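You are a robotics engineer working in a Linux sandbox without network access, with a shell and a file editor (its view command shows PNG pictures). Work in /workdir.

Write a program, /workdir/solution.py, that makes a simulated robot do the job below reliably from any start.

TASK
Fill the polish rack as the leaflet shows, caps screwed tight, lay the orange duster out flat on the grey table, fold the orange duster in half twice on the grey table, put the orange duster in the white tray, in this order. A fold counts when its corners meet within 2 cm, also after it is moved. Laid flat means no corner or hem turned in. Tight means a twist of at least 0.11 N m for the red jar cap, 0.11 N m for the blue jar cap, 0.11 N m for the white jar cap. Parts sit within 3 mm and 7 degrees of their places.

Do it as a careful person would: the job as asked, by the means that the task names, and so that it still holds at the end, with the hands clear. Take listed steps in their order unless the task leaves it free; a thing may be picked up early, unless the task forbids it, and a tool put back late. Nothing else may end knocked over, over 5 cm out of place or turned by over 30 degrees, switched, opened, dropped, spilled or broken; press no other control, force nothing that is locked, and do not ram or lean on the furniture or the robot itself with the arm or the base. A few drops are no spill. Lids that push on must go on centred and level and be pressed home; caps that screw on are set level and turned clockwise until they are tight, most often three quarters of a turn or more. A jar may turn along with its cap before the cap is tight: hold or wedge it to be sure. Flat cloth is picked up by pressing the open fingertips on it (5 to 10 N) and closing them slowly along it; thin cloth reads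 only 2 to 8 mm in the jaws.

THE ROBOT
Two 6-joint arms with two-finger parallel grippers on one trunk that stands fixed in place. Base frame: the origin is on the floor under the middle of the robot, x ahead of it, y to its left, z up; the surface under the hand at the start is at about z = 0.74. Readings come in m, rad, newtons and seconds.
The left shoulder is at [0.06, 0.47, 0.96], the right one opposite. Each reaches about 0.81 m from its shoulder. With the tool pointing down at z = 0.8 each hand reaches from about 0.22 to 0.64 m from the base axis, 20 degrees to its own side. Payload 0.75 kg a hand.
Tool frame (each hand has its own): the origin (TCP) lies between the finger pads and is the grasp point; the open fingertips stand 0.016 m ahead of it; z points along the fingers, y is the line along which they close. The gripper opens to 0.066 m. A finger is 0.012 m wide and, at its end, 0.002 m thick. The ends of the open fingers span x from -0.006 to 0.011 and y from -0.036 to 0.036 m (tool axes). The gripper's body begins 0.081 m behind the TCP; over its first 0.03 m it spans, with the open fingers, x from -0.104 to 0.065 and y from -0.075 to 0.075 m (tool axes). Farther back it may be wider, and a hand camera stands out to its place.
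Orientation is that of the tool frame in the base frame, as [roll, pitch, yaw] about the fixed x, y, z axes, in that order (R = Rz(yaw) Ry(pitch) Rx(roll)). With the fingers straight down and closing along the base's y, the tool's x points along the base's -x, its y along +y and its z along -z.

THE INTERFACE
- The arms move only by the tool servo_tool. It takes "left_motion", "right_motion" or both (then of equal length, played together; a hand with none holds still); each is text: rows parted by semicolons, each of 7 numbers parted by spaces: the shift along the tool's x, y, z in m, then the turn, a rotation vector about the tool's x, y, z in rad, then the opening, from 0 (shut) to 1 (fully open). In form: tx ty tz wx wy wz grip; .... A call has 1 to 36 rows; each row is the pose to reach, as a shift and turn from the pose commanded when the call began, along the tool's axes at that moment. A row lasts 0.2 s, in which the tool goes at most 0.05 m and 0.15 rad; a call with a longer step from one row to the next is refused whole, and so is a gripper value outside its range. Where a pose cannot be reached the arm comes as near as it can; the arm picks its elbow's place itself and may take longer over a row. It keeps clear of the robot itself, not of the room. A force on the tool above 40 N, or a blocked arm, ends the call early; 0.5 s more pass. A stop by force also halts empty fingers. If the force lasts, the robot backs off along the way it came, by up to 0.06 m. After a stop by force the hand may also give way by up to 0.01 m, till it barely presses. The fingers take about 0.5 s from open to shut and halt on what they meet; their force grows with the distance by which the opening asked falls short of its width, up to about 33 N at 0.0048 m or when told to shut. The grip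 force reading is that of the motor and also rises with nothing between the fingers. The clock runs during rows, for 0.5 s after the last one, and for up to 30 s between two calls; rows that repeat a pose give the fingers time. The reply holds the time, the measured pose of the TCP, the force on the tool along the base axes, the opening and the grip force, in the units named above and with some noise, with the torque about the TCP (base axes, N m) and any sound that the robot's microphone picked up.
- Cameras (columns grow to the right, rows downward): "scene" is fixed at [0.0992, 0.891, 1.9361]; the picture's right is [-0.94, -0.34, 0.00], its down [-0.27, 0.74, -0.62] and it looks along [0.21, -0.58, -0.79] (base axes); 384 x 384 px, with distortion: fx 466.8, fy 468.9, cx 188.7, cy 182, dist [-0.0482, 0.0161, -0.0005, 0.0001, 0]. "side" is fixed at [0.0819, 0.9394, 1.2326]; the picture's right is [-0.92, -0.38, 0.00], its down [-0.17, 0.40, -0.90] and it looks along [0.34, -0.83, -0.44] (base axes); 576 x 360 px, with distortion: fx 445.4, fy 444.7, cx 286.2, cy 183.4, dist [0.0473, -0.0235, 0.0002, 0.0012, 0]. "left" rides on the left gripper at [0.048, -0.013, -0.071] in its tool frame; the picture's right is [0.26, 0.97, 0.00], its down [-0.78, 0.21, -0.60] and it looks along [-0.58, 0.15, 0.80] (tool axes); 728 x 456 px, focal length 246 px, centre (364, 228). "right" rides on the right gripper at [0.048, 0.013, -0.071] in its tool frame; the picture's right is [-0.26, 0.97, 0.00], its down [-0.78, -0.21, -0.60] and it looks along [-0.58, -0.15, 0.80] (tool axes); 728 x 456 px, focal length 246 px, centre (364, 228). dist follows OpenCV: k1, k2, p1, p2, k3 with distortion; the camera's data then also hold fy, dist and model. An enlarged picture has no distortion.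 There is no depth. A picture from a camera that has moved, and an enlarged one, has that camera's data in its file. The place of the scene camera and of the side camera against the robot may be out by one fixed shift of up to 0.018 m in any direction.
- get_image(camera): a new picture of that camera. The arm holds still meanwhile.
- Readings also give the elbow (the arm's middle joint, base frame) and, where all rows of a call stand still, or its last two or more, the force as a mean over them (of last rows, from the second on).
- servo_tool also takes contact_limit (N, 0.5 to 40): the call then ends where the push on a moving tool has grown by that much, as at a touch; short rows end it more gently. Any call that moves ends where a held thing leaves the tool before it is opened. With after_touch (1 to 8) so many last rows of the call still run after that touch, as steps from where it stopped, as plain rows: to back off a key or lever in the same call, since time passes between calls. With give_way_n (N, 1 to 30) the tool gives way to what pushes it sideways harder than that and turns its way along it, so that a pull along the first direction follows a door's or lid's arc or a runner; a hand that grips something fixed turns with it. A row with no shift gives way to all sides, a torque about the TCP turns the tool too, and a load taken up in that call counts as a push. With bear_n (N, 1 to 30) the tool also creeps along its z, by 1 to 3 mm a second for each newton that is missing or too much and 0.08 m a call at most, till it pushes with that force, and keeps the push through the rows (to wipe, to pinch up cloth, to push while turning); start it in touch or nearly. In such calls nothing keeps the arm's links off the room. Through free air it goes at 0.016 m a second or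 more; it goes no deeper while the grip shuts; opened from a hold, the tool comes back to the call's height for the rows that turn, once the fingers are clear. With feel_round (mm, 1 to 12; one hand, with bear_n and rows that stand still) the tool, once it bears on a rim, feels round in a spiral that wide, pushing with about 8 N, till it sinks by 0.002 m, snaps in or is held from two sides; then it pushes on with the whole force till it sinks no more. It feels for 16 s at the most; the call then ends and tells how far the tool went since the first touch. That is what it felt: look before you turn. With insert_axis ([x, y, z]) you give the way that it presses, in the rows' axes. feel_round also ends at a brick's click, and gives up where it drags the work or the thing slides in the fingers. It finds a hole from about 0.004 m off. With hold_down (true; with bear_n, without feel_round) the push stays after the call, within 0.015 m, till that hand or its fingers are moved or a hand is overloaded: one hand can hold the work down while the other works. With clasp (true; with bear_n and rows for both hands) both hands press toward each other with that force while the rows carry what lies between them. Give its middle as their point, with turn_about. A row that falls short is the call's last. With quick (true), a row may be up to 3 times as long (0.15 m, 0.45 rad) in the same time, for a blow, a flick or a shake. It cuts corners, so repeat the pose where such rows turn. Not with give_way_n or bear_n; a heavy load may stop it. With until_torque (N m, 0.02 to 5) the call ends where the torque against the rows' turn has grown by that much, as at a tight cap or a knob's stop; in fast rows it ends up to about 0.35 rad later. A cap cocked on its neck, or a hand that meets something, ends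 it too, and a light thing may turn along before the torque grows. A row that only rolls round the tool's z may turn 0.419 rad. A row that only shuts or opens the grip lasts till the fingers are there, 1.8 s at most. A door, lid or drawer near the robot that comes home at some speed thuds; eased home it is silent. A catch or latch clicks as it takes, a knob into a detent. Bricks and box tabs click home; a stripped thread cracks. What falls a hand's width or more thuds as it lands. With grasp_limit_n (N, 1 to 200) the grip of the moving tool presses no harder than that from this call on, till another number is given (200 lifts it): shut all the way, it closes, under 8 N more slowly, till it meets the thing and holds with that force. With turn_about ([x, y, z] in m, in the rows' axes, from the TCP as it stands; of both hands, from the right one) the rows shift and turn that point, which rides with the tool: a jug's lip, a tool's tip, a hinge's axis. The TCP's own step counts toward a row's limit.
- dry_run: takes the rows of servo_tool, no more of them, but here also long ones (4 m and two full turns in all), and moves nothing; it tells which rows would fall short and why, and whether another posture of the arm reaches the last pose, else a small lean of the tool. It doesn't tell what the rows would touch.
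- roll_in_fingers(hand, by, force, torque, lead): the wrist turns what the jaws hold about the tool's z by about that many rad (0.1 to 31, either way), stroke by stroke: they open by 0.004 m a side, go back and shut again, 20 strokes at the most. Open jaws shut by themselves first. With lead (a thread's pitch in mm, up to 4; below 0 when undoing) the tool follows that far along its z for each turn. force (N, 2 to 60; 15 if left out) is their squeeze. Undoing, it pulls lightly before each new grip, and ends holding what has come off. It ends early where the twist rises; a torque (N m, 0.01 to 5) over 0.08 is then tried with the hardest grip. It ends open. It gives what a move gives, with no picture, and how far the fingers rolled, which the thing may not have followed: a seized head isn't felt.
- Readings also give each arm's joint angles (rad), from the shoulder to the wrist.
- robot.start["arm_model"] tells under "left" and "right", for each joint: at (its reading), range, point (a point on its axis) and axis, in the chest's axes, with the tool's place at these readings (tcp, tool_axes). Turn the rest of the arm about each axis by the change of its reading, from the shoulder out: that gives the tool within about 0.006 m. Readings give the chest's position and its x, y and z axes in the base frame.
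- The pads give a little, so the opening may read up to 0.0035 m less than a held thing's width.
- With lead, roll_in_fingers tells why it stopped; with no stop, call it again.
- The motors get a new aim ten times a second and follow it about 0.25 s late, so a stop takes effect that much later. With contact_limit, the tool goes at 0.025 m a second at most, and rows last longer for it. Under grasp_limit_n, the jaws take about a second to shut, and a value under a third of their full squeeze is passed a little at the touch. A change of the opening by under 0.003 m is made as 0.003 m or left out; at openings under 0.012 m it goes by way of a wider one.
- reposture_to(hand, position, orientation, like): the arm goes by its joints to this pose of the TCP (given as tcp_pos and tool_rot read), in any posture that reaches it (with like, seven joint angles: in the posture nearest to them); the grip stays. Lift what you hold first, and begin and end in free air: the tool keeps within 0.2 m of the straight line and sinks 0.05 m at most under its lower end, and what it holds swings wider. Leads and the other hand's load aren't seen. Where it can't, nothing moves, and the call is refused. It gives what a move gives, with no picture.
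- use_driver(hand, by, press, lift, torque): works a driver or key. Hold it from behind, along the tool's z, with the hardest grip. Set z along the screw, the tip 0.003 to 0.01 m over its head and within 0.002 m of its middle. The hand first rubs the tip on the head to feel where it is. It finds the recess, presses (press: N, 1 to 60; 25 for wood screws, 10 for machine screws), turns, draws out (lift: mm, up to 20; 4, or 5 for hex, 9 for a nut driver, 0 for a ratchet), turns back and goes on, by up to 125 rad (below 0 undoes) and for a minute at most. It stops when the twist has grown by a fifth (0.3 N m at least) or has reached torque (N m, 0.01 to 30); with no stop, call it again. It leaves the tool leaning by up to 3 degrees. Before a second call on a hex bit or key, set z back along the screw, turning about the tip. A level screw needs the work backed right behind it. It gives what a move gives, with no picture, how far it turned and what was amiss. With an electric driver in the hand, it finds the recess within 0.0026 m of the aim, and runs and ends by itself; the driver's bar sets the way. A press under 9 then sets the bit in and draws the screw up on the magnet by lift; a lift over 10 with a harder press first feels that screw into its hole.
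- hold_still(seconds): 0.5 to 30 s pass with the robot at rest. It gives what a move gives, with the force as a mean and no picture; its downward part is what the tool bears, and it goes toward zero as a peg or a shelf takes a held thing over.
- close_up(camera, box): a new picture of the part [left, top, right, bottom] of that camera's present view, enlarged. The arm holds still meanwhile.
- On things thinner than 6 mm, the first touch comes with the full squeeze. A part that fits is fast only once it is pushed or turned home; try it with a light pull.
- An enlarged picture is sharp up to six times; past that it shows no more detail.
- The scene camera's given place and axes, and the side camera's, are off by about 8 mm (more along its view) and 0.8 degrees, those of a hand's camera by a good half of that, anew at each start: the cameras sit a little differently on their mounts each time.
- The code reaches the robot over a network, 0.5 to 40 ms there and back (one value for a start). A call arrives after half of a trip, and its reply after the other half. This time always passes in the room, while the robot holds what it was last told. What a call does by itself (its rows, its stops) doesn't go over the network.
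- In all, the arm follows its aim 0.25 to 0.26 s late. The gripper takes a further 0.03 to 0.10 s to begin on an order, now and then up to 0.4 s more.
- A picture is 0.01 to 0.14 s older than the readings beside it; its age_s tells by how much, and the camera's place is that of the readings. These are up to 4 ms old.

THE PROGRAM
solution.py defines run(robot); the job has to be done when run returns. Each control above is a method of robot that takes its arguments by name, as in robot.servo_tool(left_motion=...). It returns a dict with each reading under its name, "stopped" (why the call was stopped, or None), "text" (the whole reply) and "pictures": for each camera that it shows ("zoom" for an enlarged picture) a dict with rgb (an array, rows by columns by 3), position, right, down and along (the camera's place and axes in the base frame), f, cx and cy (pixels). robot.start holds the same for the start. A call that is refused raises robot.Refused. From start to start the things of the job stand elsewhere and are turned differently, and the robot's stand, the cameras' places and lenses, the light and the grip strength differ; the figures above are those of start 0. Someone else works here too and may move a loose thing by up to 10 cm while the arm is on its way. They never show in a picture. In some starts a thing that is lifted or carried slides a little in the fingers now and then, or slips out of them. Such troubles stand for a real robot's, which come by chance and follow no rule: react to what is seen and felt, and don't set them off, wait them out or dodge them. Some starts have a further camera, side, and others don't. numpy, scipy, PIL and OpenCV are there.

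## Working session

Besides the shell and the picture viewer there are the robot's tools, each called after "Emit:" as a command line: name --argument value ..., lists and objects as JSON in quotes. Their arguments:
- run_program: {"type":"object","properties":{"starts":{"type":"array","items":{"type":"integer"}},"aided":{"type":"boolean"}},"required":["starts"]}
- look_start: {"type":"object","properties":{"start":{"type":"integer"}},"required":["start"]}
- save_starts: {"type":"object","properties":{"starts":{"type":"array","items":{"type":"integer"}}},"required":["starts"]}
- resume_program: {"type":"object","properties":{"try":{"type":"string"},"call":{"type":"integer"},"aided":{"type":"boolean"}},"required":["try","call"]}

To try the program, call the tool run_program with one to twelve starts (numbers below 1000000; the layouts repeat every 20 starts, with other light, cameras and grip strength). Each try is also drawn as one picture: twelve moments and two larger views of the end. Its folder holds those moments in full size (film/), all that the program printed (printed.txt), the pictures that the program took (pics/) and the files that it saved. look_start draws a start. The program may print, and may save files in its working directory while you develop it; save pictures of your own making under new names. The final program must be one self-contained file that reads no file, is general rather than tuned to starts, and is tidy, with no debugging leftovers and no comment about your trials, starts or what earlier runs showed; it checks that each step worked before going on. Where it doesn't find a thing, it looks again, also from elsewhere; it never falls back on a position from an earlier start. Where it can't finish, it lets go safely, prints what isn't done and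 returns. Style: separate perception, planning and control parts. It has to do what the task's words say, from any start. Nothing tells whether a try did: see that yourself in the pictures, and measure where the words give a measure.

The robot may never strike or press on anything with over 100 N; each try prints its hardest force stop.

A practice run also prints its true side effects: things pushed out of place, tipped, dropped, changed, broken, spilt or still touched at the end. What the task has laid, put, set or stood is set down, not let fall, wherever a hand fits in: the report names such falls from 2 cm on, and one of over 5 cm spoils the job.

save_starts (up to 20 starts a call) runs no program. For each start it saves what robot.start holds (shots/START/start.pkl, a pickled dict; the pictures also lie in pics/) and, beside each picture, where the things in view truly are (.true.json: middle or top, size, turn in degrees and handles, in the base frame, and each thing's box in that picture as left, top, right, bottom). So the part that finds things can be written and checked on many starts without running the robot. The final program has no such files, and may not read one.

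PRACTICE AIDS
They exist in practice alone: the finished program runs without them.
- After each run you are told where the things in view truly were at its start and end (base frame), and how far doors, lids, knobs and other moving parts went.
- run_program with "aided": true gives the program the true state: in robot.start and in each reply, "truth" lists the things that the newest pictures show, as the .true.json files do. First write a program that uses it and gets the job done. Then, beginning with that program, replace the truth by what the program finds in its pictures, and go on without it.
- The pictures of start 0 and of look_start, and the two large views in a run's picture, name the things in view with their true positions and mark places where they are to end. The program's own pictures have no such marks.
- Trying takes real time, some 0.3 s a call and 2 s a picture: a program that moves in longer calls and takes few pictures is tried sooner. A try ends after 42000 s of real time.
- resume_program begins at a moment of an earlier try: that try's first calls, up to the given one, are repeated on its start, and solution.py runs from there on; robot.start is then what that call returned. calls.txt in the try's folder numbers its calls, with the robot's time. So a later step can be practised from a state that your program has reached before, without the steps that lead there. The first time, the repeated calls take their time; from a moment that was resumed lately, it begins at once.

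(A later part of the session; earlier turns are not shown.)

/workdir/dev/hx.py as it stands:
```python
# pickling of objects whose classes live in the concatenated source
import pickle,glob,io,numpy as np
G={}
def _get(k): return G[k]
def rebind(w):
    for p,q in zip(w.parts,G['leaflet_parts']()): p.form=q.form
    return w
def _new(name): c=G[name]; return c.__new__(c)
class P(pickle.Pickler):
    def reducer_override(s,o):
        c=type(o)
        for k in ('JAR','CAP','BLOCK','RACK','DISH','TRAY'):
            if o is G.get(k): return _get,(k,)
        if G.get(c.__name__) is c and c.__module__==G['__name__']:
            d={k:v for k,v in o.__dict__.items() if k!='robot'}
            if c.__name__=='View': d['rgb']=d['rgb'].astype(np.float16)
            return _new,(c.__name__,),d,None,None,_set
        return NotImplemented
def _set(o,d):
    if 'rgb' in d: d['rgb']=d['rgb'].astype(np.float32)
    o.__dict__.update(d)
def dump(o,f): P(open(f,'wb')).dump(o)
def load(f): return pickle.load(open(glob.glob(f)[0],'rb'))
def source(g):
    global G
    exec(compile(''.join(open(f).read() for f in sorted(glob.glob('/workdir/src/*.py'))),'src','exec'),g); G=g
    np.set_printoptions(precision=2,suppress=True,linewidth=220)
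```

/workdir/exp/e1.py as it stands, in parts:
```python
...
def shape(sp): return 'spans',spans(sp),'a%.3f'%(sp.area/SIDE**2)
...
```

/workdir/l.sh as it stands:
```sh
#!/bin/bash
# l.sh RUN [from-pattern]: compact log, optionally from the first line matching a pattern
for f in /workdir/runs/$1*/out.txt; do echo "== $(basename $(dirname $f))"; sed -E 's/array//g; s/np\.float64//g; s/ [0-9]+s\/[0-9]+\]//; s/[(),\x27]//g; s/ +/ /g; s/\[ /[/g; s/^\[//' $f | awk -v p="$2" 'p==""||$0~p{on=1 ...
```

```bash
cd /workdir && cat src/g_cloth.py src/i_hands.py src/h_plan.py src/f_table.py
```

```text
# ======================================================================================
# Perception: the duster
# ======================================================================================

SIDE = 0.27
THICKNESS = 0.004
STEP = 0.002


def orangeness(colours, white):
    """Above zero for the duster's colour, below it for everything else."""
    red, green, blue = np.moveaxis(colours / white + 0.01, -1, 0)
    return np.minimum(np.log(red / green) - 0.31, np.log(green / blue) - 0.12)


def evenly_spaced(outline):
    """A closed outline, smoothed, running anticlockwise in steps of STEP."""
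    if np.cross(outline, np.roll(outline, -1, axis=0))[:, 2].sum() < 0:
        outline = outline[::-1]
    outline = np.mean([np.roll(outline, shift, axis=0) for shift in range(-2, 3)], axis=0)
    way = np.r_[0, np.cumsum(norm(np.diff(outline, axis=0)))]
    return np.column_stack([np.interp(np.arange(0, way[-1] + STEP / 2, STEP), way, values) for values in outline.T])


class Spread:
    """The duster's outline, as far as all the views agree on it."""

    def __init__(self, views, z=TABLE + THICKNESS):
        self.chart = chart = Chart((0.15, -0.7), (0.85, 0.6), z, 0.0015)
        seen = np.array([view.sees(chart.points, 0.02) for view in views])
        orange = np.array([orangeness(view.colours(chart.points), view.white()) > 0 for view in views]) & seen
        mask = (orange.any(axis=0) & (orange == seen).all(axis=0)).astype(np.uint8)
        mask = cv2.morphologyEx(cv2.morphologyEx(mask, cv2.MORPH_CLOSE, np.ones((3, 3))), cv2.MORPH_OPEN, np.ones((3, 3)))
        contours, _ = cv2.findContours(mask, cv2.RETR_EXTERNAL, cv2.CHAIN_APPROX_NONE)
        contour = max(contours, key=cv2.contourArea, default=np.zeros((1, 1, 2), np.int32))
        self.area = cv2.contourArea(contour) * chart.cell ** 2
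        self.outline = evenly_spaced(chart.place(contour[:, 0]))
        self.mask = cv2.drawContours(np.zeros_like(mask), [contour], -1, 1, cv2.FILLED)
        self.centre = chart.points[self.mask > 0].mean(axis=0)
        blind = cv2.dilate((~seen.any(axis=0)).astype(np.uint8), np.ones((7, 7)))
        self.unseen = self.outline[pixels(blind, chart.cells(self.outline) + 0.5) > 0]

    def at(self, index):
        return self.outline[np.asarray(index) % len(self.outline)]

    def angles(self, reach):
        """The outline's inner angle at each of its points, measured over `reach` steps to either side."""
        ahead, behind = (np.roll(self.outline, shift, axis=0) - self.outline for shift in (-reach, reach))
        return (bearing(behind.T) - bearing(ahead.T)) % (2 * np.pi)

    def tips(self):
        """The outline's sharp points: their indices, and how much each looks like a corner of the duster."""
        near, middle, far = (self.angles(reach) for reach in (8, 14, 20))
        sharpness = near + middle
        sharpest = np.min([np.roll(sharpness, shift) for shift in range(-10, 11)], axis=0)
        found = np.flatnonzero((sharpness == sharpest) & (middle < 2.3))
        misfit = ((near - 1.75) / 0.5) ** 2 + ((middle - 1.65) / 0.45) ** 2 + ((far - 1.6) / 0.5) ** 2
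        return found, np.exp(-misfit[found] / 2)

    def inward(self, index):
        return unit(np.cross(Z, self.at(index + 5) - self.at(index - 5)))

    def axis(self, direction):
        """The way along a side of a squarish outline that is nearest to a direction."""
        angle = np.radians(cv2.minAreaRect(self.outline[:, :2].astype(np.float32))[2])
        return heading(bearing(direction) + wrap(angle - bearing(direction), np.pi / 2))

    def corners(self):
        """The far left, far right, near left and near right corners of a squarish outline."""
        ahead = self.axis(X)
        return self.outline[[np.argmax(self.outline @ (a * ahead + b * np.cross(Z, ahead))) for a in (1, -1) for b in (1, -1)]]

    def edge(self, point, inward):
        """Where the outline crosses the line through a point near it."""
        offsets = (self.outline - point) * [1, 1, 0]
        near = (norm(np.cross(offsets, inward)) < 0.006) & (norm(offsets) < 0.04)
        if not near.any():
            raise Setback("the duster's edge is not where it should be")
        return self.outline[near].mean(axis=0)

    def is_rectangle(self, depth, width, tolerance):
        far_left, far_right, near_left, near_right = self.corners()
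        spans = [far_left - near_left, far_right - near_right, far_left - far_right, near_left - near_right,
                 far_left - near_right, far_right - near_left]
        wanted = np.repeat([depth, width, np.hypot(depth, width)], 2)
        return not len(self.unseen) and np.all(np.abs(norm(spans) - wanted) < tolerance) and self.area > 0.94 * depth * width

    def left_end(self, expected):
        """The far left corner of the duster folded once, and the way its far hem runs into it; None if it does not show."""
        index = np.argmax(self.outline @ (X + Y) - 9 * (norm((self.outline - expected)[:, :2]) > 0.06))
        far_hem, left_hem = self.at(index - np.arange(8, 40)), self.at(index + np.arange(8, 50))
        onward, nearward = unit(far_hem[:8].mean(axis=0) - far_hem[-8:].mean(axis=0)), unit(left_hem[-8:].mean(axis=0) - left_hem[:8].mean(axis=0))
        if (norm((self.at(index) - expected)[:2]) > 0.06 or abs(onward @ nearward) > 0.25
                or norm(self.unseen - self.at(index)).min(initial=1) < 0.06):
            return None
        onward = unit(0.4 * onward + 0.6 * np.cross(nearward, Z))
        far = np.cross(onward, Z)
        return np.median(left_hem[:20] @ onward) * onward + np.median(far_hem[:15] @ far) * far + self.outline[0, 2] * Z, onward

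    def handle(self, index, corner):
        """Where the inner fingertip lands for a pinch at a corner or a hem, the way inward, and its leeway."""
        inward = unit(unit(self.at(index + 12) - self.at(index)) + unit(self.at(index - 12) - self.at(index))) if corner else self.inward(index)
        return at_height(self.at(index) + (0.031 if corner else 0.024) * inward, TABLE), inward, 0.95 if corner else 0.6

    def handle_pairs(self):
        """Pairs of places that may lie on one hem, the likeliest first.

        Each comes with its merit and with how far apart the hands may draw it. The first place is a corner.
        """
        (indices, likeness), found = self.tips(), []
        likeness = 0.1 + 0.9 * likeness
        for a, b in itertools.combinations(range(len(indices)), 2):
            chord, steps = norm(self.at(indices[a]) - self.at(indices[b])), indices[b] - indices[a]
            way = STEP * min(steps, len(self.outline) - steps)
            merit = likeness[a] * likeness[b] * (0.6 + 0.4 * np.exp(-((way - SIDE) / 0.03) ** 2)) * np.interp(chord, [0.1, 0.15, 0.28, 0.3], [0, 1, 1, 0.1])
            if merit > 0:
                found.append((merit, [self.handle(indices[k], True) for k in (a, b)], 0.22 if merit > 0.2 else chord - 0.02))
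        for k, sense in itertools.product(range(len(indices)), (1, -1)):
            for steps in range(20, 132, 2):
                stretch = self.at(indices[k] + sense * np.arange(steps + 1)) - self.at(indices[k])
                if norm(np.cross(stretch, unit(stretch[-1]))).max() > 0.008:
                    break
            if steps * STEP > 0.14:
                handles = [self.handle(indices[k], True), self.handle(indices[k] + sense * (steps - 14), False)]
                found.append((0.5 * likeness[k] * steps * STEP / SIDE, handles, 0))
        return sorted(found, key=lambda pair: -pair[0])


# The hand as boxes in the tool's frame: the rail, the camera, the bracket, the wrist, the fingers' roots and their ends.
HAND = np.array([[[-40, -78, -125], [40, 78, -81]], [[30, -30, -110], [66, 30, -65]], [[-112, -35, -180], [-30, 35, -95]],
                 [[-45, -45, -260], [45, 45, -125]], [[-16, -55, -81], [16, 55, -30]], [[-8, -35, -30], [8, 35, 16]]]) / 1000
HAND_SKIN = np.array([low + (high - low) * [a, b, c] for low, high in HAND for a in np.linspace(0, 1, 4)
                      for b in np.linspace(0, 1, 4) for c in (0, 0.5, 1) if {0, 1} & {a, b}])
LEANS = np.array(sorted(([a, b, 0] for a in np.arange(-15, 16) * 0.08 for b in np.arange(-15, 16) * 0.08), key=norm))
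UPRIGHT = np.zeros(3)
PINCH_WIDTH = 0.042
STAND = (pose(), (0.35, 1.3, 0.855))


def tip_of(frame):
    return apply(frame, FINGERTIP * Z)


def yaw_of(frame):
    return bearing(-turning(frame[:3, 2], -Z) @ frame[:3, 0])


def lean_of(frame):
    """A level vector that points the way the fingers lean and is as long as the lean's angle."""
    return unit(frame[:3, 2] * [1, 1, 0]) * angle_between(frame[:3, 2], -Z)


def at_tip(tip, yaw, lean):
    turn = downward(yaw, norm(lean), bearing(lean))
    return pose(turn, tip - FINGERTIP * turn[:, 2])


def hand_gap(a, b):
    """The least distance between two hands."""
    points = np.vstack([apply(inv(a) @ b, HAND_SKIN), apply(inv(b) @ a, HAND_SKIN)])[:, None]
    return norm(np.maximum(np.maximum(HAND[:, 0] - points, points - HAND[:, 1]), 0)).min()


def usable(arm, frame, boxes):
    """Whether a pose is in reach, with the wrist well bent and the hand clear of the robot's stand, the table and the boxes."""
    if not (arm.reaches(frame, 0.08) and arm.solve(frame)[4] > 0.3):
        return False
    body = apply(frame, HAND_SKIN[HAND_SKIN[:, 2] < -0.02])
    return body[:, 2].min() > TABLE + 0.004 and clearance(body, [STAND, *boxes]) > 0.008


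def stances(arm, tip, yaw, lean, boxes, count=40):
    """The usable poses with the fingertips at a point that lean most nearly as wished, each with a cost."""
    frames = ((extra @ extra, at_tip(tip, yaw, lean + extra)) for extra in LEANS if norm(lean + extra) < 1.2)
    found = list(itertools.islice((option for option in frames if usable(arm, option[1], boxes)), count))
    if not found:
        raise Setback(f"the {arm.side} hand cannot reach {np.round(tip, 2)}")
    return found


def pinch_stances(arm, inner, inward, slack, width, boxes, turn=0.0, tilts=(0.0,)):
    """Poses with one fingertip at `inner` and the other outward of it, give or take `slack`, each with a cost.

    The wrist keeps room for a later `turn`. A tilt makes the fingers point that much inward.
    """
    found = []
    for stray, half in itertools.product(np.unique(np.linspace(-slack, slack, 9)), (-np.pi / 2, np.pi / 2)):
        closing = heading(bearing(inward) + stray)
        tip, yaw = inner - width / 2 * closing, bearing(closing) + half
        roll = wrap(yaw - arm.bearing_to(tip))
        if clearance([inner, inner - width * closing], boxes) < 0.014:
            continue
        for lean, tilt in itertools.product(np.arange(-0.6, 0.95, 0.1), tilts) if max(abs(roll), abs(roll + turn)) < 2.4 else []:
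            frame = at_tip(tip, yaw, lean * heading(yaw) + tilt * closing)
            if usable(arm, frame, boxes) and arm.reaches(shifted(frame, 0.06 * Z)):
                found.append((0.6 * stray ** 2 + 0.5 * lean ** 2 + 2 * abs(tilt - tilts[0]) + 0.05 * (abs(roll) + abs(roll + turn)), frame))
    if not found:
        raise Setback(f"the {arm.side} hand cannot pinch at {np.round(inner, 2)}")
    return found


def within_reach(arm, point):
    """The point, or else the nearest one that the arm can hold its fingertips at."""
    outward = (point - arm.shoulder) * [1, 1, 0]
    return point - unit(outward) * max(0, norm(outward) - np.interp(point[2], [TABLE, TABLE + 0.2, TABLE + 0.4], [0.67, 0.75, 0.71]))


def cheapest(options):
    """From each arm's (cost, pose) options, the cheapest choice in which the hands keep apart; also gives its cost."""
    for choice in sorted(itertools.product(*options.values()), key=lambda choice: sum(cost for cost, _ in choice)):
        frames = [frame for _, frame in choice]
        if len(frames) == 1 or hand_gap(*frames) > 0.04:
            return dict(zip(options, frames)), sum(cost for cost, _ in choice)
    raise Setback("the hands would be in each other's way")


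def plan_hem_pinch(arms, spread, boxes):
    """Chooses two places on the crumpled duster for the hands, if there are any.

    Returns the hands' poses, how far apart to draw them, and how far left of the hem's middle they then are.
    """
    best = (0,)
    for merit, handles, length in spread.handle_pairs()[:8]:
        for sense in (1, -1):
            span = sense * (handles[0][0] - handles[1][0])
            turn = wrap(np.pi / 2 - bearing(span))
            if abs(turn) > 1.8 or merit < best[0]:
                continue
            try:
                frames, cost = cheapest({arm: pinch_stances(arm, *handle, PINCH_WIDTH, boxes, turn, (0, 0.15))
                                         for arm, handle in zip(arms, handles[::sense])})
            except Setback:
                continue
            offset = 0 if length else sense * max(0, 0.225 - norm(span)) / 2
            best = max(best, (merit * np.exp(-0.2 * cost - 0.05 * abs(turn)), frames, length, offset), key=lambda plan: plan[0])
    return best[1:]


# ======================================================================================
# Planning
# ======================================================================================

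SIGHT_LINE = unit(np.array([-0.23, 0.0, 1.0]))


def parking(arm):
    """Where a hand waits, high up and to its own side."""
    place = arm.shoulder + [0.22, -0.06 * arm.sense, 0.1]
    return pose(downward(arm.bearing_to(place)), place)


def looking_at(arm, target, turn, distance):
    """The tool pose of this orientation whose camera has the target in clear view past the fingers."""
    eye = arm.true_mount(arm.errors)[:3, 3]
    return pose(turn, target - turn @ (eye + SIGHT_LINE * distance))


def sight_test(arm):
    """A function that tells which points the camera would see from a tool pose, past the open fingers."""
    mount = arm.true_mount(arm.errors)
    clear = cv2.erode(clear_of_fingers(mount, FULL_OPENING), np.ones((21, 21)))

    def in_sight(frame, points):
        columns, rows = np.clip(pinhole(frame @ mount, points), 0, PICTURE - 1).astype(int).T
        return clear[rows, columns] > 0

    return in_sight


def vantage(arm, points, side=None):
    """A pose from which the camera sees the points, from near by and steeply above, or from the given side."""
    centre, in_sight, options = np.mean(points, axis=0), sight_test(arm), []
    home = arm.bearing_to(centre)
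    for lean, swing, roll, distance in itertools.product(np.arange(-0.3, 0.8, 0.12), (-0.8, 0, 0.8),
                                                         np.linspace(-1.6, 1.6, 9), (0.17, 0.22, 0.28, 0.35, 0.42)):
        frame = looking_at(arm, centre, downward(home + roll, lean, home + swing), distance)
        if frame[2, 3] > TABLE + 0.11 and frame[0, 3] > 0.2 and arm.reaches(frame):
            rays = unit(apply(frame, arm.mount[:3, 3]) - points)
            steepness = rays[:, 2] if side is None else np.maximum(rays @ unit(Z + 0.6 * side), 0)
            options.append((np.mean(in_sight(frame, points) * steepness ** 1.5) - 0.4 * distance - 0.02 * abs(roll), frame))
    if not options:
        raise Setback(f"the {arm.side} hand cannot get a view of {np.round(centre, 2)}")
    return max(options, key=lambda option: option[0])[1]


def calibration_poses(arm, pattern, frame, count):
    """Poses that see the pattern and differ as much as possible in every joint."""
    centre, in_sight, options = frame[:3, 3], sight_test(arm), []
    marks = apply(frame, pattern.shape.edges(Z)[0][::12])
    steepest = 0.45 if norm(centre - arm.shoulder) < 0.7 else 0.8
    low, high = ([0.22, -0.55], [centre[0], 0.15]) if pattern is RACK else ([centre[0] - 0.08, -0.1], [centre[0] + 0.15, 0.15])
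    draws = np.random.default_rng(0).uniform([*low, 0.14, -1.7, 0, -np.pi], [*high, 0.42, 1.7, steepest, np.pi], (12000, 6))
    for x, y, height, roll, lean, toward in draws:
        place = np.array([x, centre[1] + y, TABLE + height])
        tool = pose(downward(arm.bearing_to(place) + roll, lean, toward), place)
        if angle_between(place - centre, Z) < 1.0 and in_sight(tool, marks).mean() > 0.85 and arm.reaches(tool, 0.1):
            joints = arm.solve(tool)
            if abs(joints[3]) < 0.9 and 0.4 < joints[4] < 1.9:
                options.append((tool, joints * [2, 1.5, 1, 1.5, 1, 1], norm(place - centre) + 0.08))
    if len(options) < count:
        raise Setback(f"the {arm.side} hand cannot get the {pattern.name} into view")
    nearest = min(distance for _, _, distance in options)
    postures = np.array([posture for _, posture, _ in options])
    merit = np.array([(nearest / distance) ** 0.7 for _, _, distance in options])
    chosen = [int(np.argmin(norm(postures - postures.mean(axis=0))))]
    while len(chosen) < count:
        chosen.append(int(np.argmax(merit * norm(postures[:, None] - postures[chosen]).min(axis=1))))
    tour = chosen[:1]
    while len(tour) < count:
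        tour.append(min(set(chosen) - set(tour), key=lambda k: norm(postures[k] - postures[tour[-1]])))
    return [options[k][0] for k in tour]


# ======================================================================================
# Perception: the dish, the tray and the free part of the table
# ======================================================================================

def tray_pattern(name, size, radius, insets, turns, likeness):
    bend = [radius * heading(angle) for angle in np.linspace(0, 2 * np.pi, 16, endpoint=False) + np.pi / 16]
    rims = [np.array([point + np.sign(point) * [size[0] / 2 - radius - inset, size[1] / 2 - radius - inset, 0] + size[2] * Z
                      for point in bend]) for inset in insets]
    return Pattern(name, size, Shape([], rims, 0.003), along_outline(rectangle(0, 0, *size), sum(size[:2]) / 3)[0], turns, likeness)


DISH = tray_pattern("dish", (0.21, 0.24, 0.03), 0.016, [0.0021], 2, lambda red, green, blue: np.clip(4 * (blue - red) / (blue + red), 0, 1))
TRAY = tray_pattern("tray", (0.215, 0.215, 0.025), 0.008, [0, 0.004], 4,
                    lambda red, green, blue: np.clip(6 * (np.minimum(red, blue) - 1), -0.5, 1))


def find_tray(view, pattern, place, reach):
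    """The pose of the dish or the tray within reach of a place, or None."""
    floor = np.vstack([along_outline(pattern.box(-inset)[:4], 0.01)[0] for inset in (0.02, 0.035, 0.05)]) + 0.004 * Z
    for guess in pattern.guesses(view, at_height(place, TABLE), reach):
        fit = fit_shape([view], pattern.shape, guess, (0.008, 0.005, 0.003), (0.03, 0.03, 1e-4, 1e-4, 1e-4, 0.2))
        points = apply(fit.frame, floor)
        colours, white = view.colours(points[view.sees(points)]), view.white()
        colours = colours[orangeness(colours, white) < 0] / white + 0.03
        if fit.visible > 0.6 and fit.matched > 0.2 and len(colours) > 30 and np.median(pattern.likeness(*colours.T)) > 0.4:
            return fit.frame
    return None


def bare_run(view, start, direction):
    """How far bare table stretches from a point, as the median over some lines side by side; None if out of sight."""
    steps = np.arange(0, 0.45, 0.002)
    lines = start + steps[:, None] * direction + np.linspace(-0.04, 0.04, 9)[:, None, None] * np.cross(Z, direction)
    seen = view.sees(lines)
    ends = np.argmin(seen & np.all(np.abs(view.tints(lines)) < [0.12, 0.12, 0.45], axis=-1), axis=1)
    sure = seen[np.arange(len(ends)), np.minimum(ends + 3, len(steps) - 1)] & (ends > 0)
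    return np.median(steps[ends[sure]]) if sure.sum() > 3 else None
```

```bash
cd /workdir; ls exp; cat exp/ck.py exp/e1.py
```

```text
a1.py
c1.py
c2.py
c3.py
c4.py
c5.py
c6.py
ck.py
cl.py
cl2.py
cl3.py
d1.py
d10.py
d11.py
d12.py
d13.py
d2.py
d3.py
d4.py
d5.py
d6.py
d7.py
d8.py
d9.py
e1.py
e2.py
e3.py
e4.py
e5.py
e6.py
e7.py
e8.py
f2.py
f3.py
f4.py
f5.py
g1.py
k1.py
k2.py
k3.py
lg.py
p1.py
r1.py
r2.py
r3.py
rk.py
x1.py
x2.py
x3.py
x4.py
x5.py
x6.py
x7.py
def start_no():
    import re; return int(re.search(r'start(\d+)',os.getcwd()).group(1))
_print=print
def print(*a,**k): _print(*a,**k) if k else say('PRINT',*a)
def I(x): return np.round(np.asarray(x)*1000).astype(int).tolist()
def fl(F): return '%s y%.0f'%(mm(F[:2,3]),dg(bearing(F[:3,0])))
def describe(T): return 'y%.0f l%.0f>%.0f'%(dg(yaw_of(T)),dg(norm(lean_of(T))),dg(bearing(T[:3,2])))
def C4(): return np.array(D.truth['orange duster']['own_corners'])
def spans(sp):
    a,b,c,d=sp.corners(); return I(norm([a-c,b-d,a-b,c-d,a-d,b-c]))
def ordered(C): c=C.mean(0); return C[[np.argmax((C-c)@d) for d in ([1,1,0],[1,-1,0],[-1,1,0],[-1,-1,0])]]
_Spread=Spread.__init__
def _init(s,views,*a,**k): _Spread(s,views,*a,**k); D.views=views
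Spread.__init__=_init
def _sv(sp,w,*a,**k):
    hx.dump((D.views,C4(),w),'v/%04ds.spr'%D.n); chart_png(D.views,sp,(w.front[0]-.07,w.front[1]-.22),(w.front[0]+.37,w.front[1]+.22)); c=sp.corners()
    return 'v%d a%.2f'%(len(D.views),sp.area/SIDE**2),spans(sp)[:4],'at',I((c[2]+c[3])/2-w.front)[:2],'z',I(ordered(C4())[:,2]-.743),D.truth['orange duster'].get('lies_open')
watch('survey',lambda *a,**k:_sv(*a,**k),DusterWork)
def _pl(r,a,sp,b): return r and ([(I(tip_of(T)[:2]),describe(T)) for T in r[0].values()],I(r[1:]))
watch('plan_hem_pinch',_pl)
_ch=DusterWork.check_hold
def _check(w,arms,*a): say('hold',[(x.side[0],I(tip_of(x.tool)[2]),float(mm(x.opening)),round(x.force[2])) for x in arms]); _ch(w,arms,*a)
DusterWork.check_hold=_check
def pairs1():
    C=C4(); out=[]
    for k in np.argsort(-C[:,1])[[0,3]]:
        o=np.argsort(norm((C-C[k])[:,:2]))[1]; lo,hi=sorted((k,o),key=lambda i:C[i,2]); out.append(I(C[hi]-C[lo]))
    return out
watch('fold_once',lambda r,w,*a,**k:('FOLD1 top-bottom L,R',pairs1()),DusterWork)
def ready(robot):
    begin(robot); b=Bench(Body(robot)); b.prepare_left(); b.prepare_right(); checkpoint('ready',b); return b
# folds + tow from a flat checkpoint
exec(open('/workdir/exp/g1.py').read())
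for kv in globals().get('P','').split(','):
    if kv: globals()[kv.split('=')[0]]=float(kv.split('=')[1])
def label():
    C=C4(); o=np.argsort(-C[:,1]); L=sorted(o[:2],key=lambda i:C[i,2]); R=sorted(o[2:],key=lambda i:C[i,2]); return [L[0],L[1],R[1],R[0]]
_offs=offs
def offs(tag): _offs(tag,-1)
def shape(sp): return 'spans',spans(sp),'a%.3f'%(sp.area/SIDE**2)
_oot=DusterWork.open_on_table
def _o(w,aw):
    say('end',[(describe(a.tool),I(tip_of(a.tool)[2]-TABLE),float(mm(a.opening))) for a in aw])
    if len(aw)==1 and getattr(D,'pics',1): refresh(w,tip_of(w.right.tool),.17)
    _oot(w,aw)
DusterWork.open_on_table=_o
watch('slide',lambda r,w,p,f,g:(p.name,fl(f),'>',fl(g),'=',fl(r)),DusterWork)
watch('pinch',lambda r,w,G,*a:[(describe(T),float(mm(a.opening))) for a,T in G.items()],DusterWork)
def _ss(sp,w,place,z=TABLE):
    c=sp.centre; chart_png(D.views,sp,c[:2]-.13,c[:2]+.13,z+.012); offs('stack'); return shape(sp),'miss',I((c-place)[:2]),'trail',dg(bearing(w.trail))
watch('survey_stack',_ss,DusterWork)
watch('far_left_corner',lambda r,w,e:(I(r[0]-e)[:2],dg(bearing(r[1]))),DusterWork)
def adopt(w):
    if not hasattr(w,'edge'):
        w.edge=w.mat[0,3]-.21; w.homes=w.dish_home,w.bench.tray; w.front[1]=min(w.mat[1,3]-.145,.23)-.2
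def f1(w):
    c=w.fold_once(w.sp); w.sp=w.survey(along_outline(rectangle(*c[:2],.18,.3,TABLE),.05)[0],TABLE+.008); say(*shape(w.sp)); w.order=label(); checkpoint('f1',w)
def f2(w):
    D.order=w.order; w.sp=w.survey_stack(w.fold_twice(w.sp)); refresh(w,w.sp.centre); checkpoint('f2',w)
def f3(w):
    D.order=w.order; w.sp=w.put_away(w.sp); say('tray',fl(w.bench.tray),'inside',I(.1035-np.abs(apply(inv(w.bench.tray),w.sp.outline)[:,:2]).max())); refresh(w,w.sp.centre); checkpoint('f3',w)
def pairs(tag):
    C=C4()[D.order]; say(tag,'L',I(C[1]-C[0]),'R',I(C[2]-C[3]))
def nip(w,sp,arm,along,inner,width,tilt,close=0.,depth=.004,top=.008):
    FL,FR,NL,NR=sp.corners(); inward=unit(FR+NR-FL-NL); q=sp.edge(FL+along*np.cross(inward,Z),inward)
    G=cheapest({arm:pinch_stances(arm,at_height(q+inner*inward,TABLE),inward,0,width,w.boxes(),0,(tilt,tilt-.1))})[0]; w.hover(G)
    w.pinch(G,width,depth,.03); refresh(w,q+.02*Z,.1); w.open_on_table({arm:-inward}); w.body.move({arm:parking(arm)}); refresh(w,q+.02*Z,.1)
def pat(w,sp,arm,inset=.02):
    C=C4()[D.order].mean(0); cs=sp.corners(); q=cs[np.argmin(norm((cs-C)[:,:2]))]; r=unit((cs.mean(0)-q)*[1,1,0]); p=at_height(q+inset*r,TABLE+.005)
    G=cheapest({arm:stances(arm,p,arm.bearing_to(p)+wrap(bearing(r)+np.pi/2-arm.bearing_to(p),np.pi),UPRIGHT,w.boxes(),1)})[0]; w.hover(G,.05,.014)
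    w.body.move(G,speed=.04,rest=3,pressing=True); say('pat z',I(tip_of(arm.tool)[2]-TABLE),arm.force); w.withdraw({arm:UPRIGHT}); refresh(w,p,.1)
def low_view(w,arm,target,side,elev=.45,dist=.15):
    """pose whose camera sees the target from the side at a low elevation"""
    rng=np.random.default_rng(0); best=(9,None); sees=sight_test(arm); eye=arm.true_mount(arm.errors)[:3,3]
    want=target+dist*(np.cos(elev)*unit(side)+np.sin(elev)*Z); P=target+np.array([[a,b,0] for a in(-.02,.02) for b in(-.07,.07)])
    for yaw,l,t,dx,dy,dz in rng.uniform([-np.pi,0,-np.pi,-.04,-.04,-.01],[np.pi,.9,np.pi,.04,.04,.06],(6000,6)):
        R=downward(yaw,l,t); T=pose(R,want+[dx,dy,dz]-R@eye); c=norm(np.array([dx,dy,2*dz]))
        if c<best[0] and apply(T,HAND_SKIN)[:,2].min()>TABLE+.035 and sees(T,P).all() and usable(arm,T,w.boxes()): best=(c,T)
    return best[1],P
def profile(w,arm,target,side=X,**k):
    T,P=low_view(w,arm,target,side,**k)
    if T is None: say('no view'); return
    w.hover({arm:T},.05); w.body.move({arm:T},rest=1); v=w.body.look(arm,P,.015); im=v.rgb[...,::-1].astype(np.uint8)
    a,b=v.project(np.array([target,target+.02*Z])); ang=np.degrees(np.arctan2(b[0]-a[0],a[1]-b[1])); H,W=im.shape[:2]
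    M=cv2.getRotationMatrix2D((float(a[0]),float(a[1])),ang,1.0); M[:,2]+=[400-a[0],170-a[1]]; cv2.imwrite('v/%04d.png'%D.n,cv2.warpAffine(im,M,(800,300)))
    w.body.move({arm:shifted(T,.05*Z)})
def to_mine(w,P):
    T=D.truth; A=np.array([T['beech polish rack']['centre'][:2],T['blue dish']['centre'][:2]]); B=np.array([w.bench.rack[:2,3],w.bench.dish[:2,3]])
    a,b=A[:,0]+1j*A[:,1],B[:,0]+1j*B[:,1]; k=(b[1]-b[0])/(a[1]-a[0]); P=np.array(P,float); q=b[0]+k*(P[...,0]+1j*P[...,1]-a[0]); return np.stack([q.real,q.imag,P[...,2]],-1)
```

```bash
cd /workdir && ./l.sh 095_start507 make_room | grep -v "^[0-9]* call.*until_torque" | sed -E 's/call servo_tool \{\} stopped in row/STOP/; s/; the commanded pose.*//; s/PRINT Trying again as//; s/survey spread//' | cut -c1-110 | head -110 | awk '{printf "%s | ", $0} NR%2==0{print ""}'; cat dev/sh.py
```

```text
== 095_start507 | 508 make_room [294 156] front [330 -44] dish [421.4 -363.2] y-2 tray [693.5 -391.2] y18 | 
523  a0.371 [136 21 276 234] z [0 0 0 33] | 529 pinch Setback the left hand has no good hold of the duster | 
529  the left hand has no good hold of the duster. | 536  a0.391 [148 5 284 255] z [0 0 0 7] | 
542 pinch [4.6] | 552  a0.375 [52 36 298 271] z [0 23 0 14] | 
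557 pinch [3.8 2.9] | 571  a0.575 [117 254 192 287] z [3 1 3 15] | 
578 pinch [8.2 2.5] | 606  a0.967 [257 264 270 251] z [0 0 13 0] | 
613 pinch [3.6 2.7] | 614 STOP 14 right hand: the held thing left the tool | 
614  the right hand has no good hold of the duster. | 621  a0.400 [145 114 178 199] z [8 0 8 0] | 
626 pinch [2.7] | 635  a0.498 [221 265 210 114] z [1 17 0 0] | 
640 pinch [2.5 8.2] | 655 STOP 10 left hand: the held thing left the tool | 
655  the left hand has no good hold of the duster. | 665  a0.928 [271 267 270 194] z [8 5 0 0] | 
671 pinch [2.9] | 680  a0.402 [343 315 32 72] z [6 6 -28 -28] | 
686 pinch [3.8 5.3] | 715  a0.628 [154 257 199 278] z [5 0 0 4] | 
720 pinch [4.6 2.9] | 733  a0.545 [128 220 218 279] z [25 1 25 19] | 
739 pinch [6.3 2.5] | 749  a0.784 [250 266 198 233] z [0 0 0 6] | 
755 pinch [2.1 6.3] | 793  a0.848 [264 195 273 257] z [3 4 0 16] | 
798 pinch [2.9 6.9] | 811  a1.012 [265 267 271 268] z [3 6 0 0] | 
816 pinch [6.5 6.7] | 826 survey f1 a0.504 [118 115 287 266 304 296] L [-15 20 6] R [10 20 11] | 
826 PRINT Laying the duster out again as the first fold is not true. | 838  a0.512 [122 118 290 268] z [7 1 7 1] | 
845 pinch [3.6 6.5] | 855  a0.515 [119 130 295 258] z [0 1 8 1] | 
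861 pinch [5.3 4.4] | 870  a0.519 [138 131 271 261] z [0 1 9 1] | 
877 pinch [4.2 3.8] | 890  a0.547 [147 129 271 262] z [1 1 5 1] | 
897 pinch Setback the right hand has no good hold of the duster | 897  the right hand has no good hold of the duster. | 
906  a0.546 [146 128 265 269] z [6 2 8 2] | 911 pinch [4.0] | 
920  a0.359 [212 212 70 114] z [11 5 0 0] | 925 pinch [2.7 2.5] | 
926 STOP 6 right hand: the held thing left the tool | 926  the right hand has no good hold of the duster. | 
934  a0.362 [241 222 37 113] z [13 3 0 0] | 942 pinch [8.0] | 
951  a0.381 [278 287 31 110] z [7 -1 0 0] | 956 pinch Setback the right hand has no good hold of the duster | 
956  the right hand has no good hold of the duster. | 963  a0.368 [271 271 39 109] z [8 -1 0 0] | 
971 pinch [1.5] | 972  the right hand has no good hold of the duster. | 
977  a0.293 [180 153 84 129] z [9 0 0 0] | 983 pinch [2.5 8.6] | 
993  a0.577 [268 176 185 150] z [7 0 0 23] | 998 pinch [2.7 3.4] | 
1057  a0.816 [202 263 265 251] z [7 0 3 0] | 1064 pinch [3.6 3.2] | 
1074  a1.010 [269 252 275 263] z [0 0 0 0] | 1080 pinch [2.5 3.2] | 
1095 STOP 16 left hand: the held thing left the tool | 1095  the left hand has no good hold of the duster. | 
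1105  a0.857 [265 199 272 240] z [0 0 2 20] | 1111 pinch [3.2] | 
1120  a0.297 [252 251 13 75] z [13 13 0 0] | 1125 pinch [7.8 7.6] | 
1126 STOP 9 left hand: the held thing left the tool | 1126  the left hand has no good hold of the duster. | 
1133  a0.324 [104 181 201 127] z [4 4 1 0] | 1138 pinch [2.5] | 
1147  a0.410 [317 265 24 99] z [31 31 1 19] | 1154 pinch [7.1 2.5] | 
1181  a0.973 [266 239 272 263] z [0 0 0 0] | 1186 pinch [3.6 3.4] | 
1197  a0.872 [236 226 276 265] z [0 0 0 10] | 1202 pinch [4.0 3.6] | 
1215  a0.827 [219 219 272 268] z [0 0 6 10] | 1221 pinch [4.4 4.6] | 
1231 slide tray [0 0] miss [0 0] | 1235 slide dish [0 0] miss [0 0] | 
1235 PRINT Stopping as the duster would not lie flat. | 1237 PRINT Not done: the duster is not folded and put away. | 
# sh.py RUN cols height [from] [to] [kinds]: montage of v/*.png (+ views if 'v' in kinds)
import sys,glob,os; sys.path.insert(0,'/workdir/dev')
import hx; hx.source(globals())
run,cols,H=sys.argv[1],int(sys.argv[2]),int(sys.argv[3]); a=int(sys.argv[4]) if len(sys.argv)>4 else 0; b=int(sys.argv[5]) if len(sys.argv)>5 else 1e9; kinds=sys.argv[6] if len(sys.argv)>6 else 'pc'
ims=[]
for f in sorted(glob.glob('/workdir/runs/%s*/v/*'%run)):
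    n=os.path.basename(f); k='v' if n.endswith('pkl') else 's' if n.endswith('spr') else 'p' if n[4]=='.' else n[4]
    if not a<=int(n[:4])<=b or k not in kinds: continue
    im=hx.load(f).rgb[...,::-1].astype(np.uint8) if k=='v' else cv2.imread(f)
    im=cv2.resize(im,None,fx=H/im.shape[0],fy=H/im.shape[0],interpolation=cv2.INTER_AREA)[:H].copy()
    cv2.putText(im,f.split('/')[3].split('start')[1]+':'+n[:-4].lstrip('0'),(2,12),0,.45,(0,255,255)); ims.append(im)
rows=[np.hstack(ims[i:i+cols]) for i in range(0,len(ims),cols)]; W=max(r.shape[1] for r in rows)
cv2.imwrite('/workdir/view/m.png',np.vstack([np.pad(r,((0,0),(0,W-r.shape[1]),(0,0))) for r in rows])); print(len(ims),W,H*len(rows))
```

```bash
cd /workdir && cat > dev/sm.py <<'E'
# montage of chosen charts: sm.py cols height run:n,n,... ...
import sys,glob,cv2,numpy as np
cols,H=int(sys.argv[1]),int(sys.argv[2]); ims=[]
for a in sys.argv[3:]:
    r,ns=a.split(':')
    for n in ns.split(','):
        f=sorted(glob.glob('/workdir/runs/%s*/v/%04d*.png'%(r,int(n))))[0]; im=cv2.imread(f)
        im=cv2.resize(im,None,fx=H/im.shape[0],fy=H/im.shape[0],interpolation=cv2.INTER_AREA)[:H].copy(); cv2.putText(im,r[-3:]+':'+n,(2,12),0,.45,(0,255,255)); ims.append(im)
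rows=[np.hstack(ims[i:i+cols]) for i in range(0,len(ims),cols)]; W=max(r.shape[1] for r in rows)
cv2.imwrite('/workdir/view/m.png',np.vstack([np.pad(r,((0,0),(0,W-r.shape[1]),(0,0))) for r in rows]))
E
python dev/sm.py 5 300 095_start507:571,606,749,793,811,826,1057,1074,1181,1197
```

```text
(no output)
```

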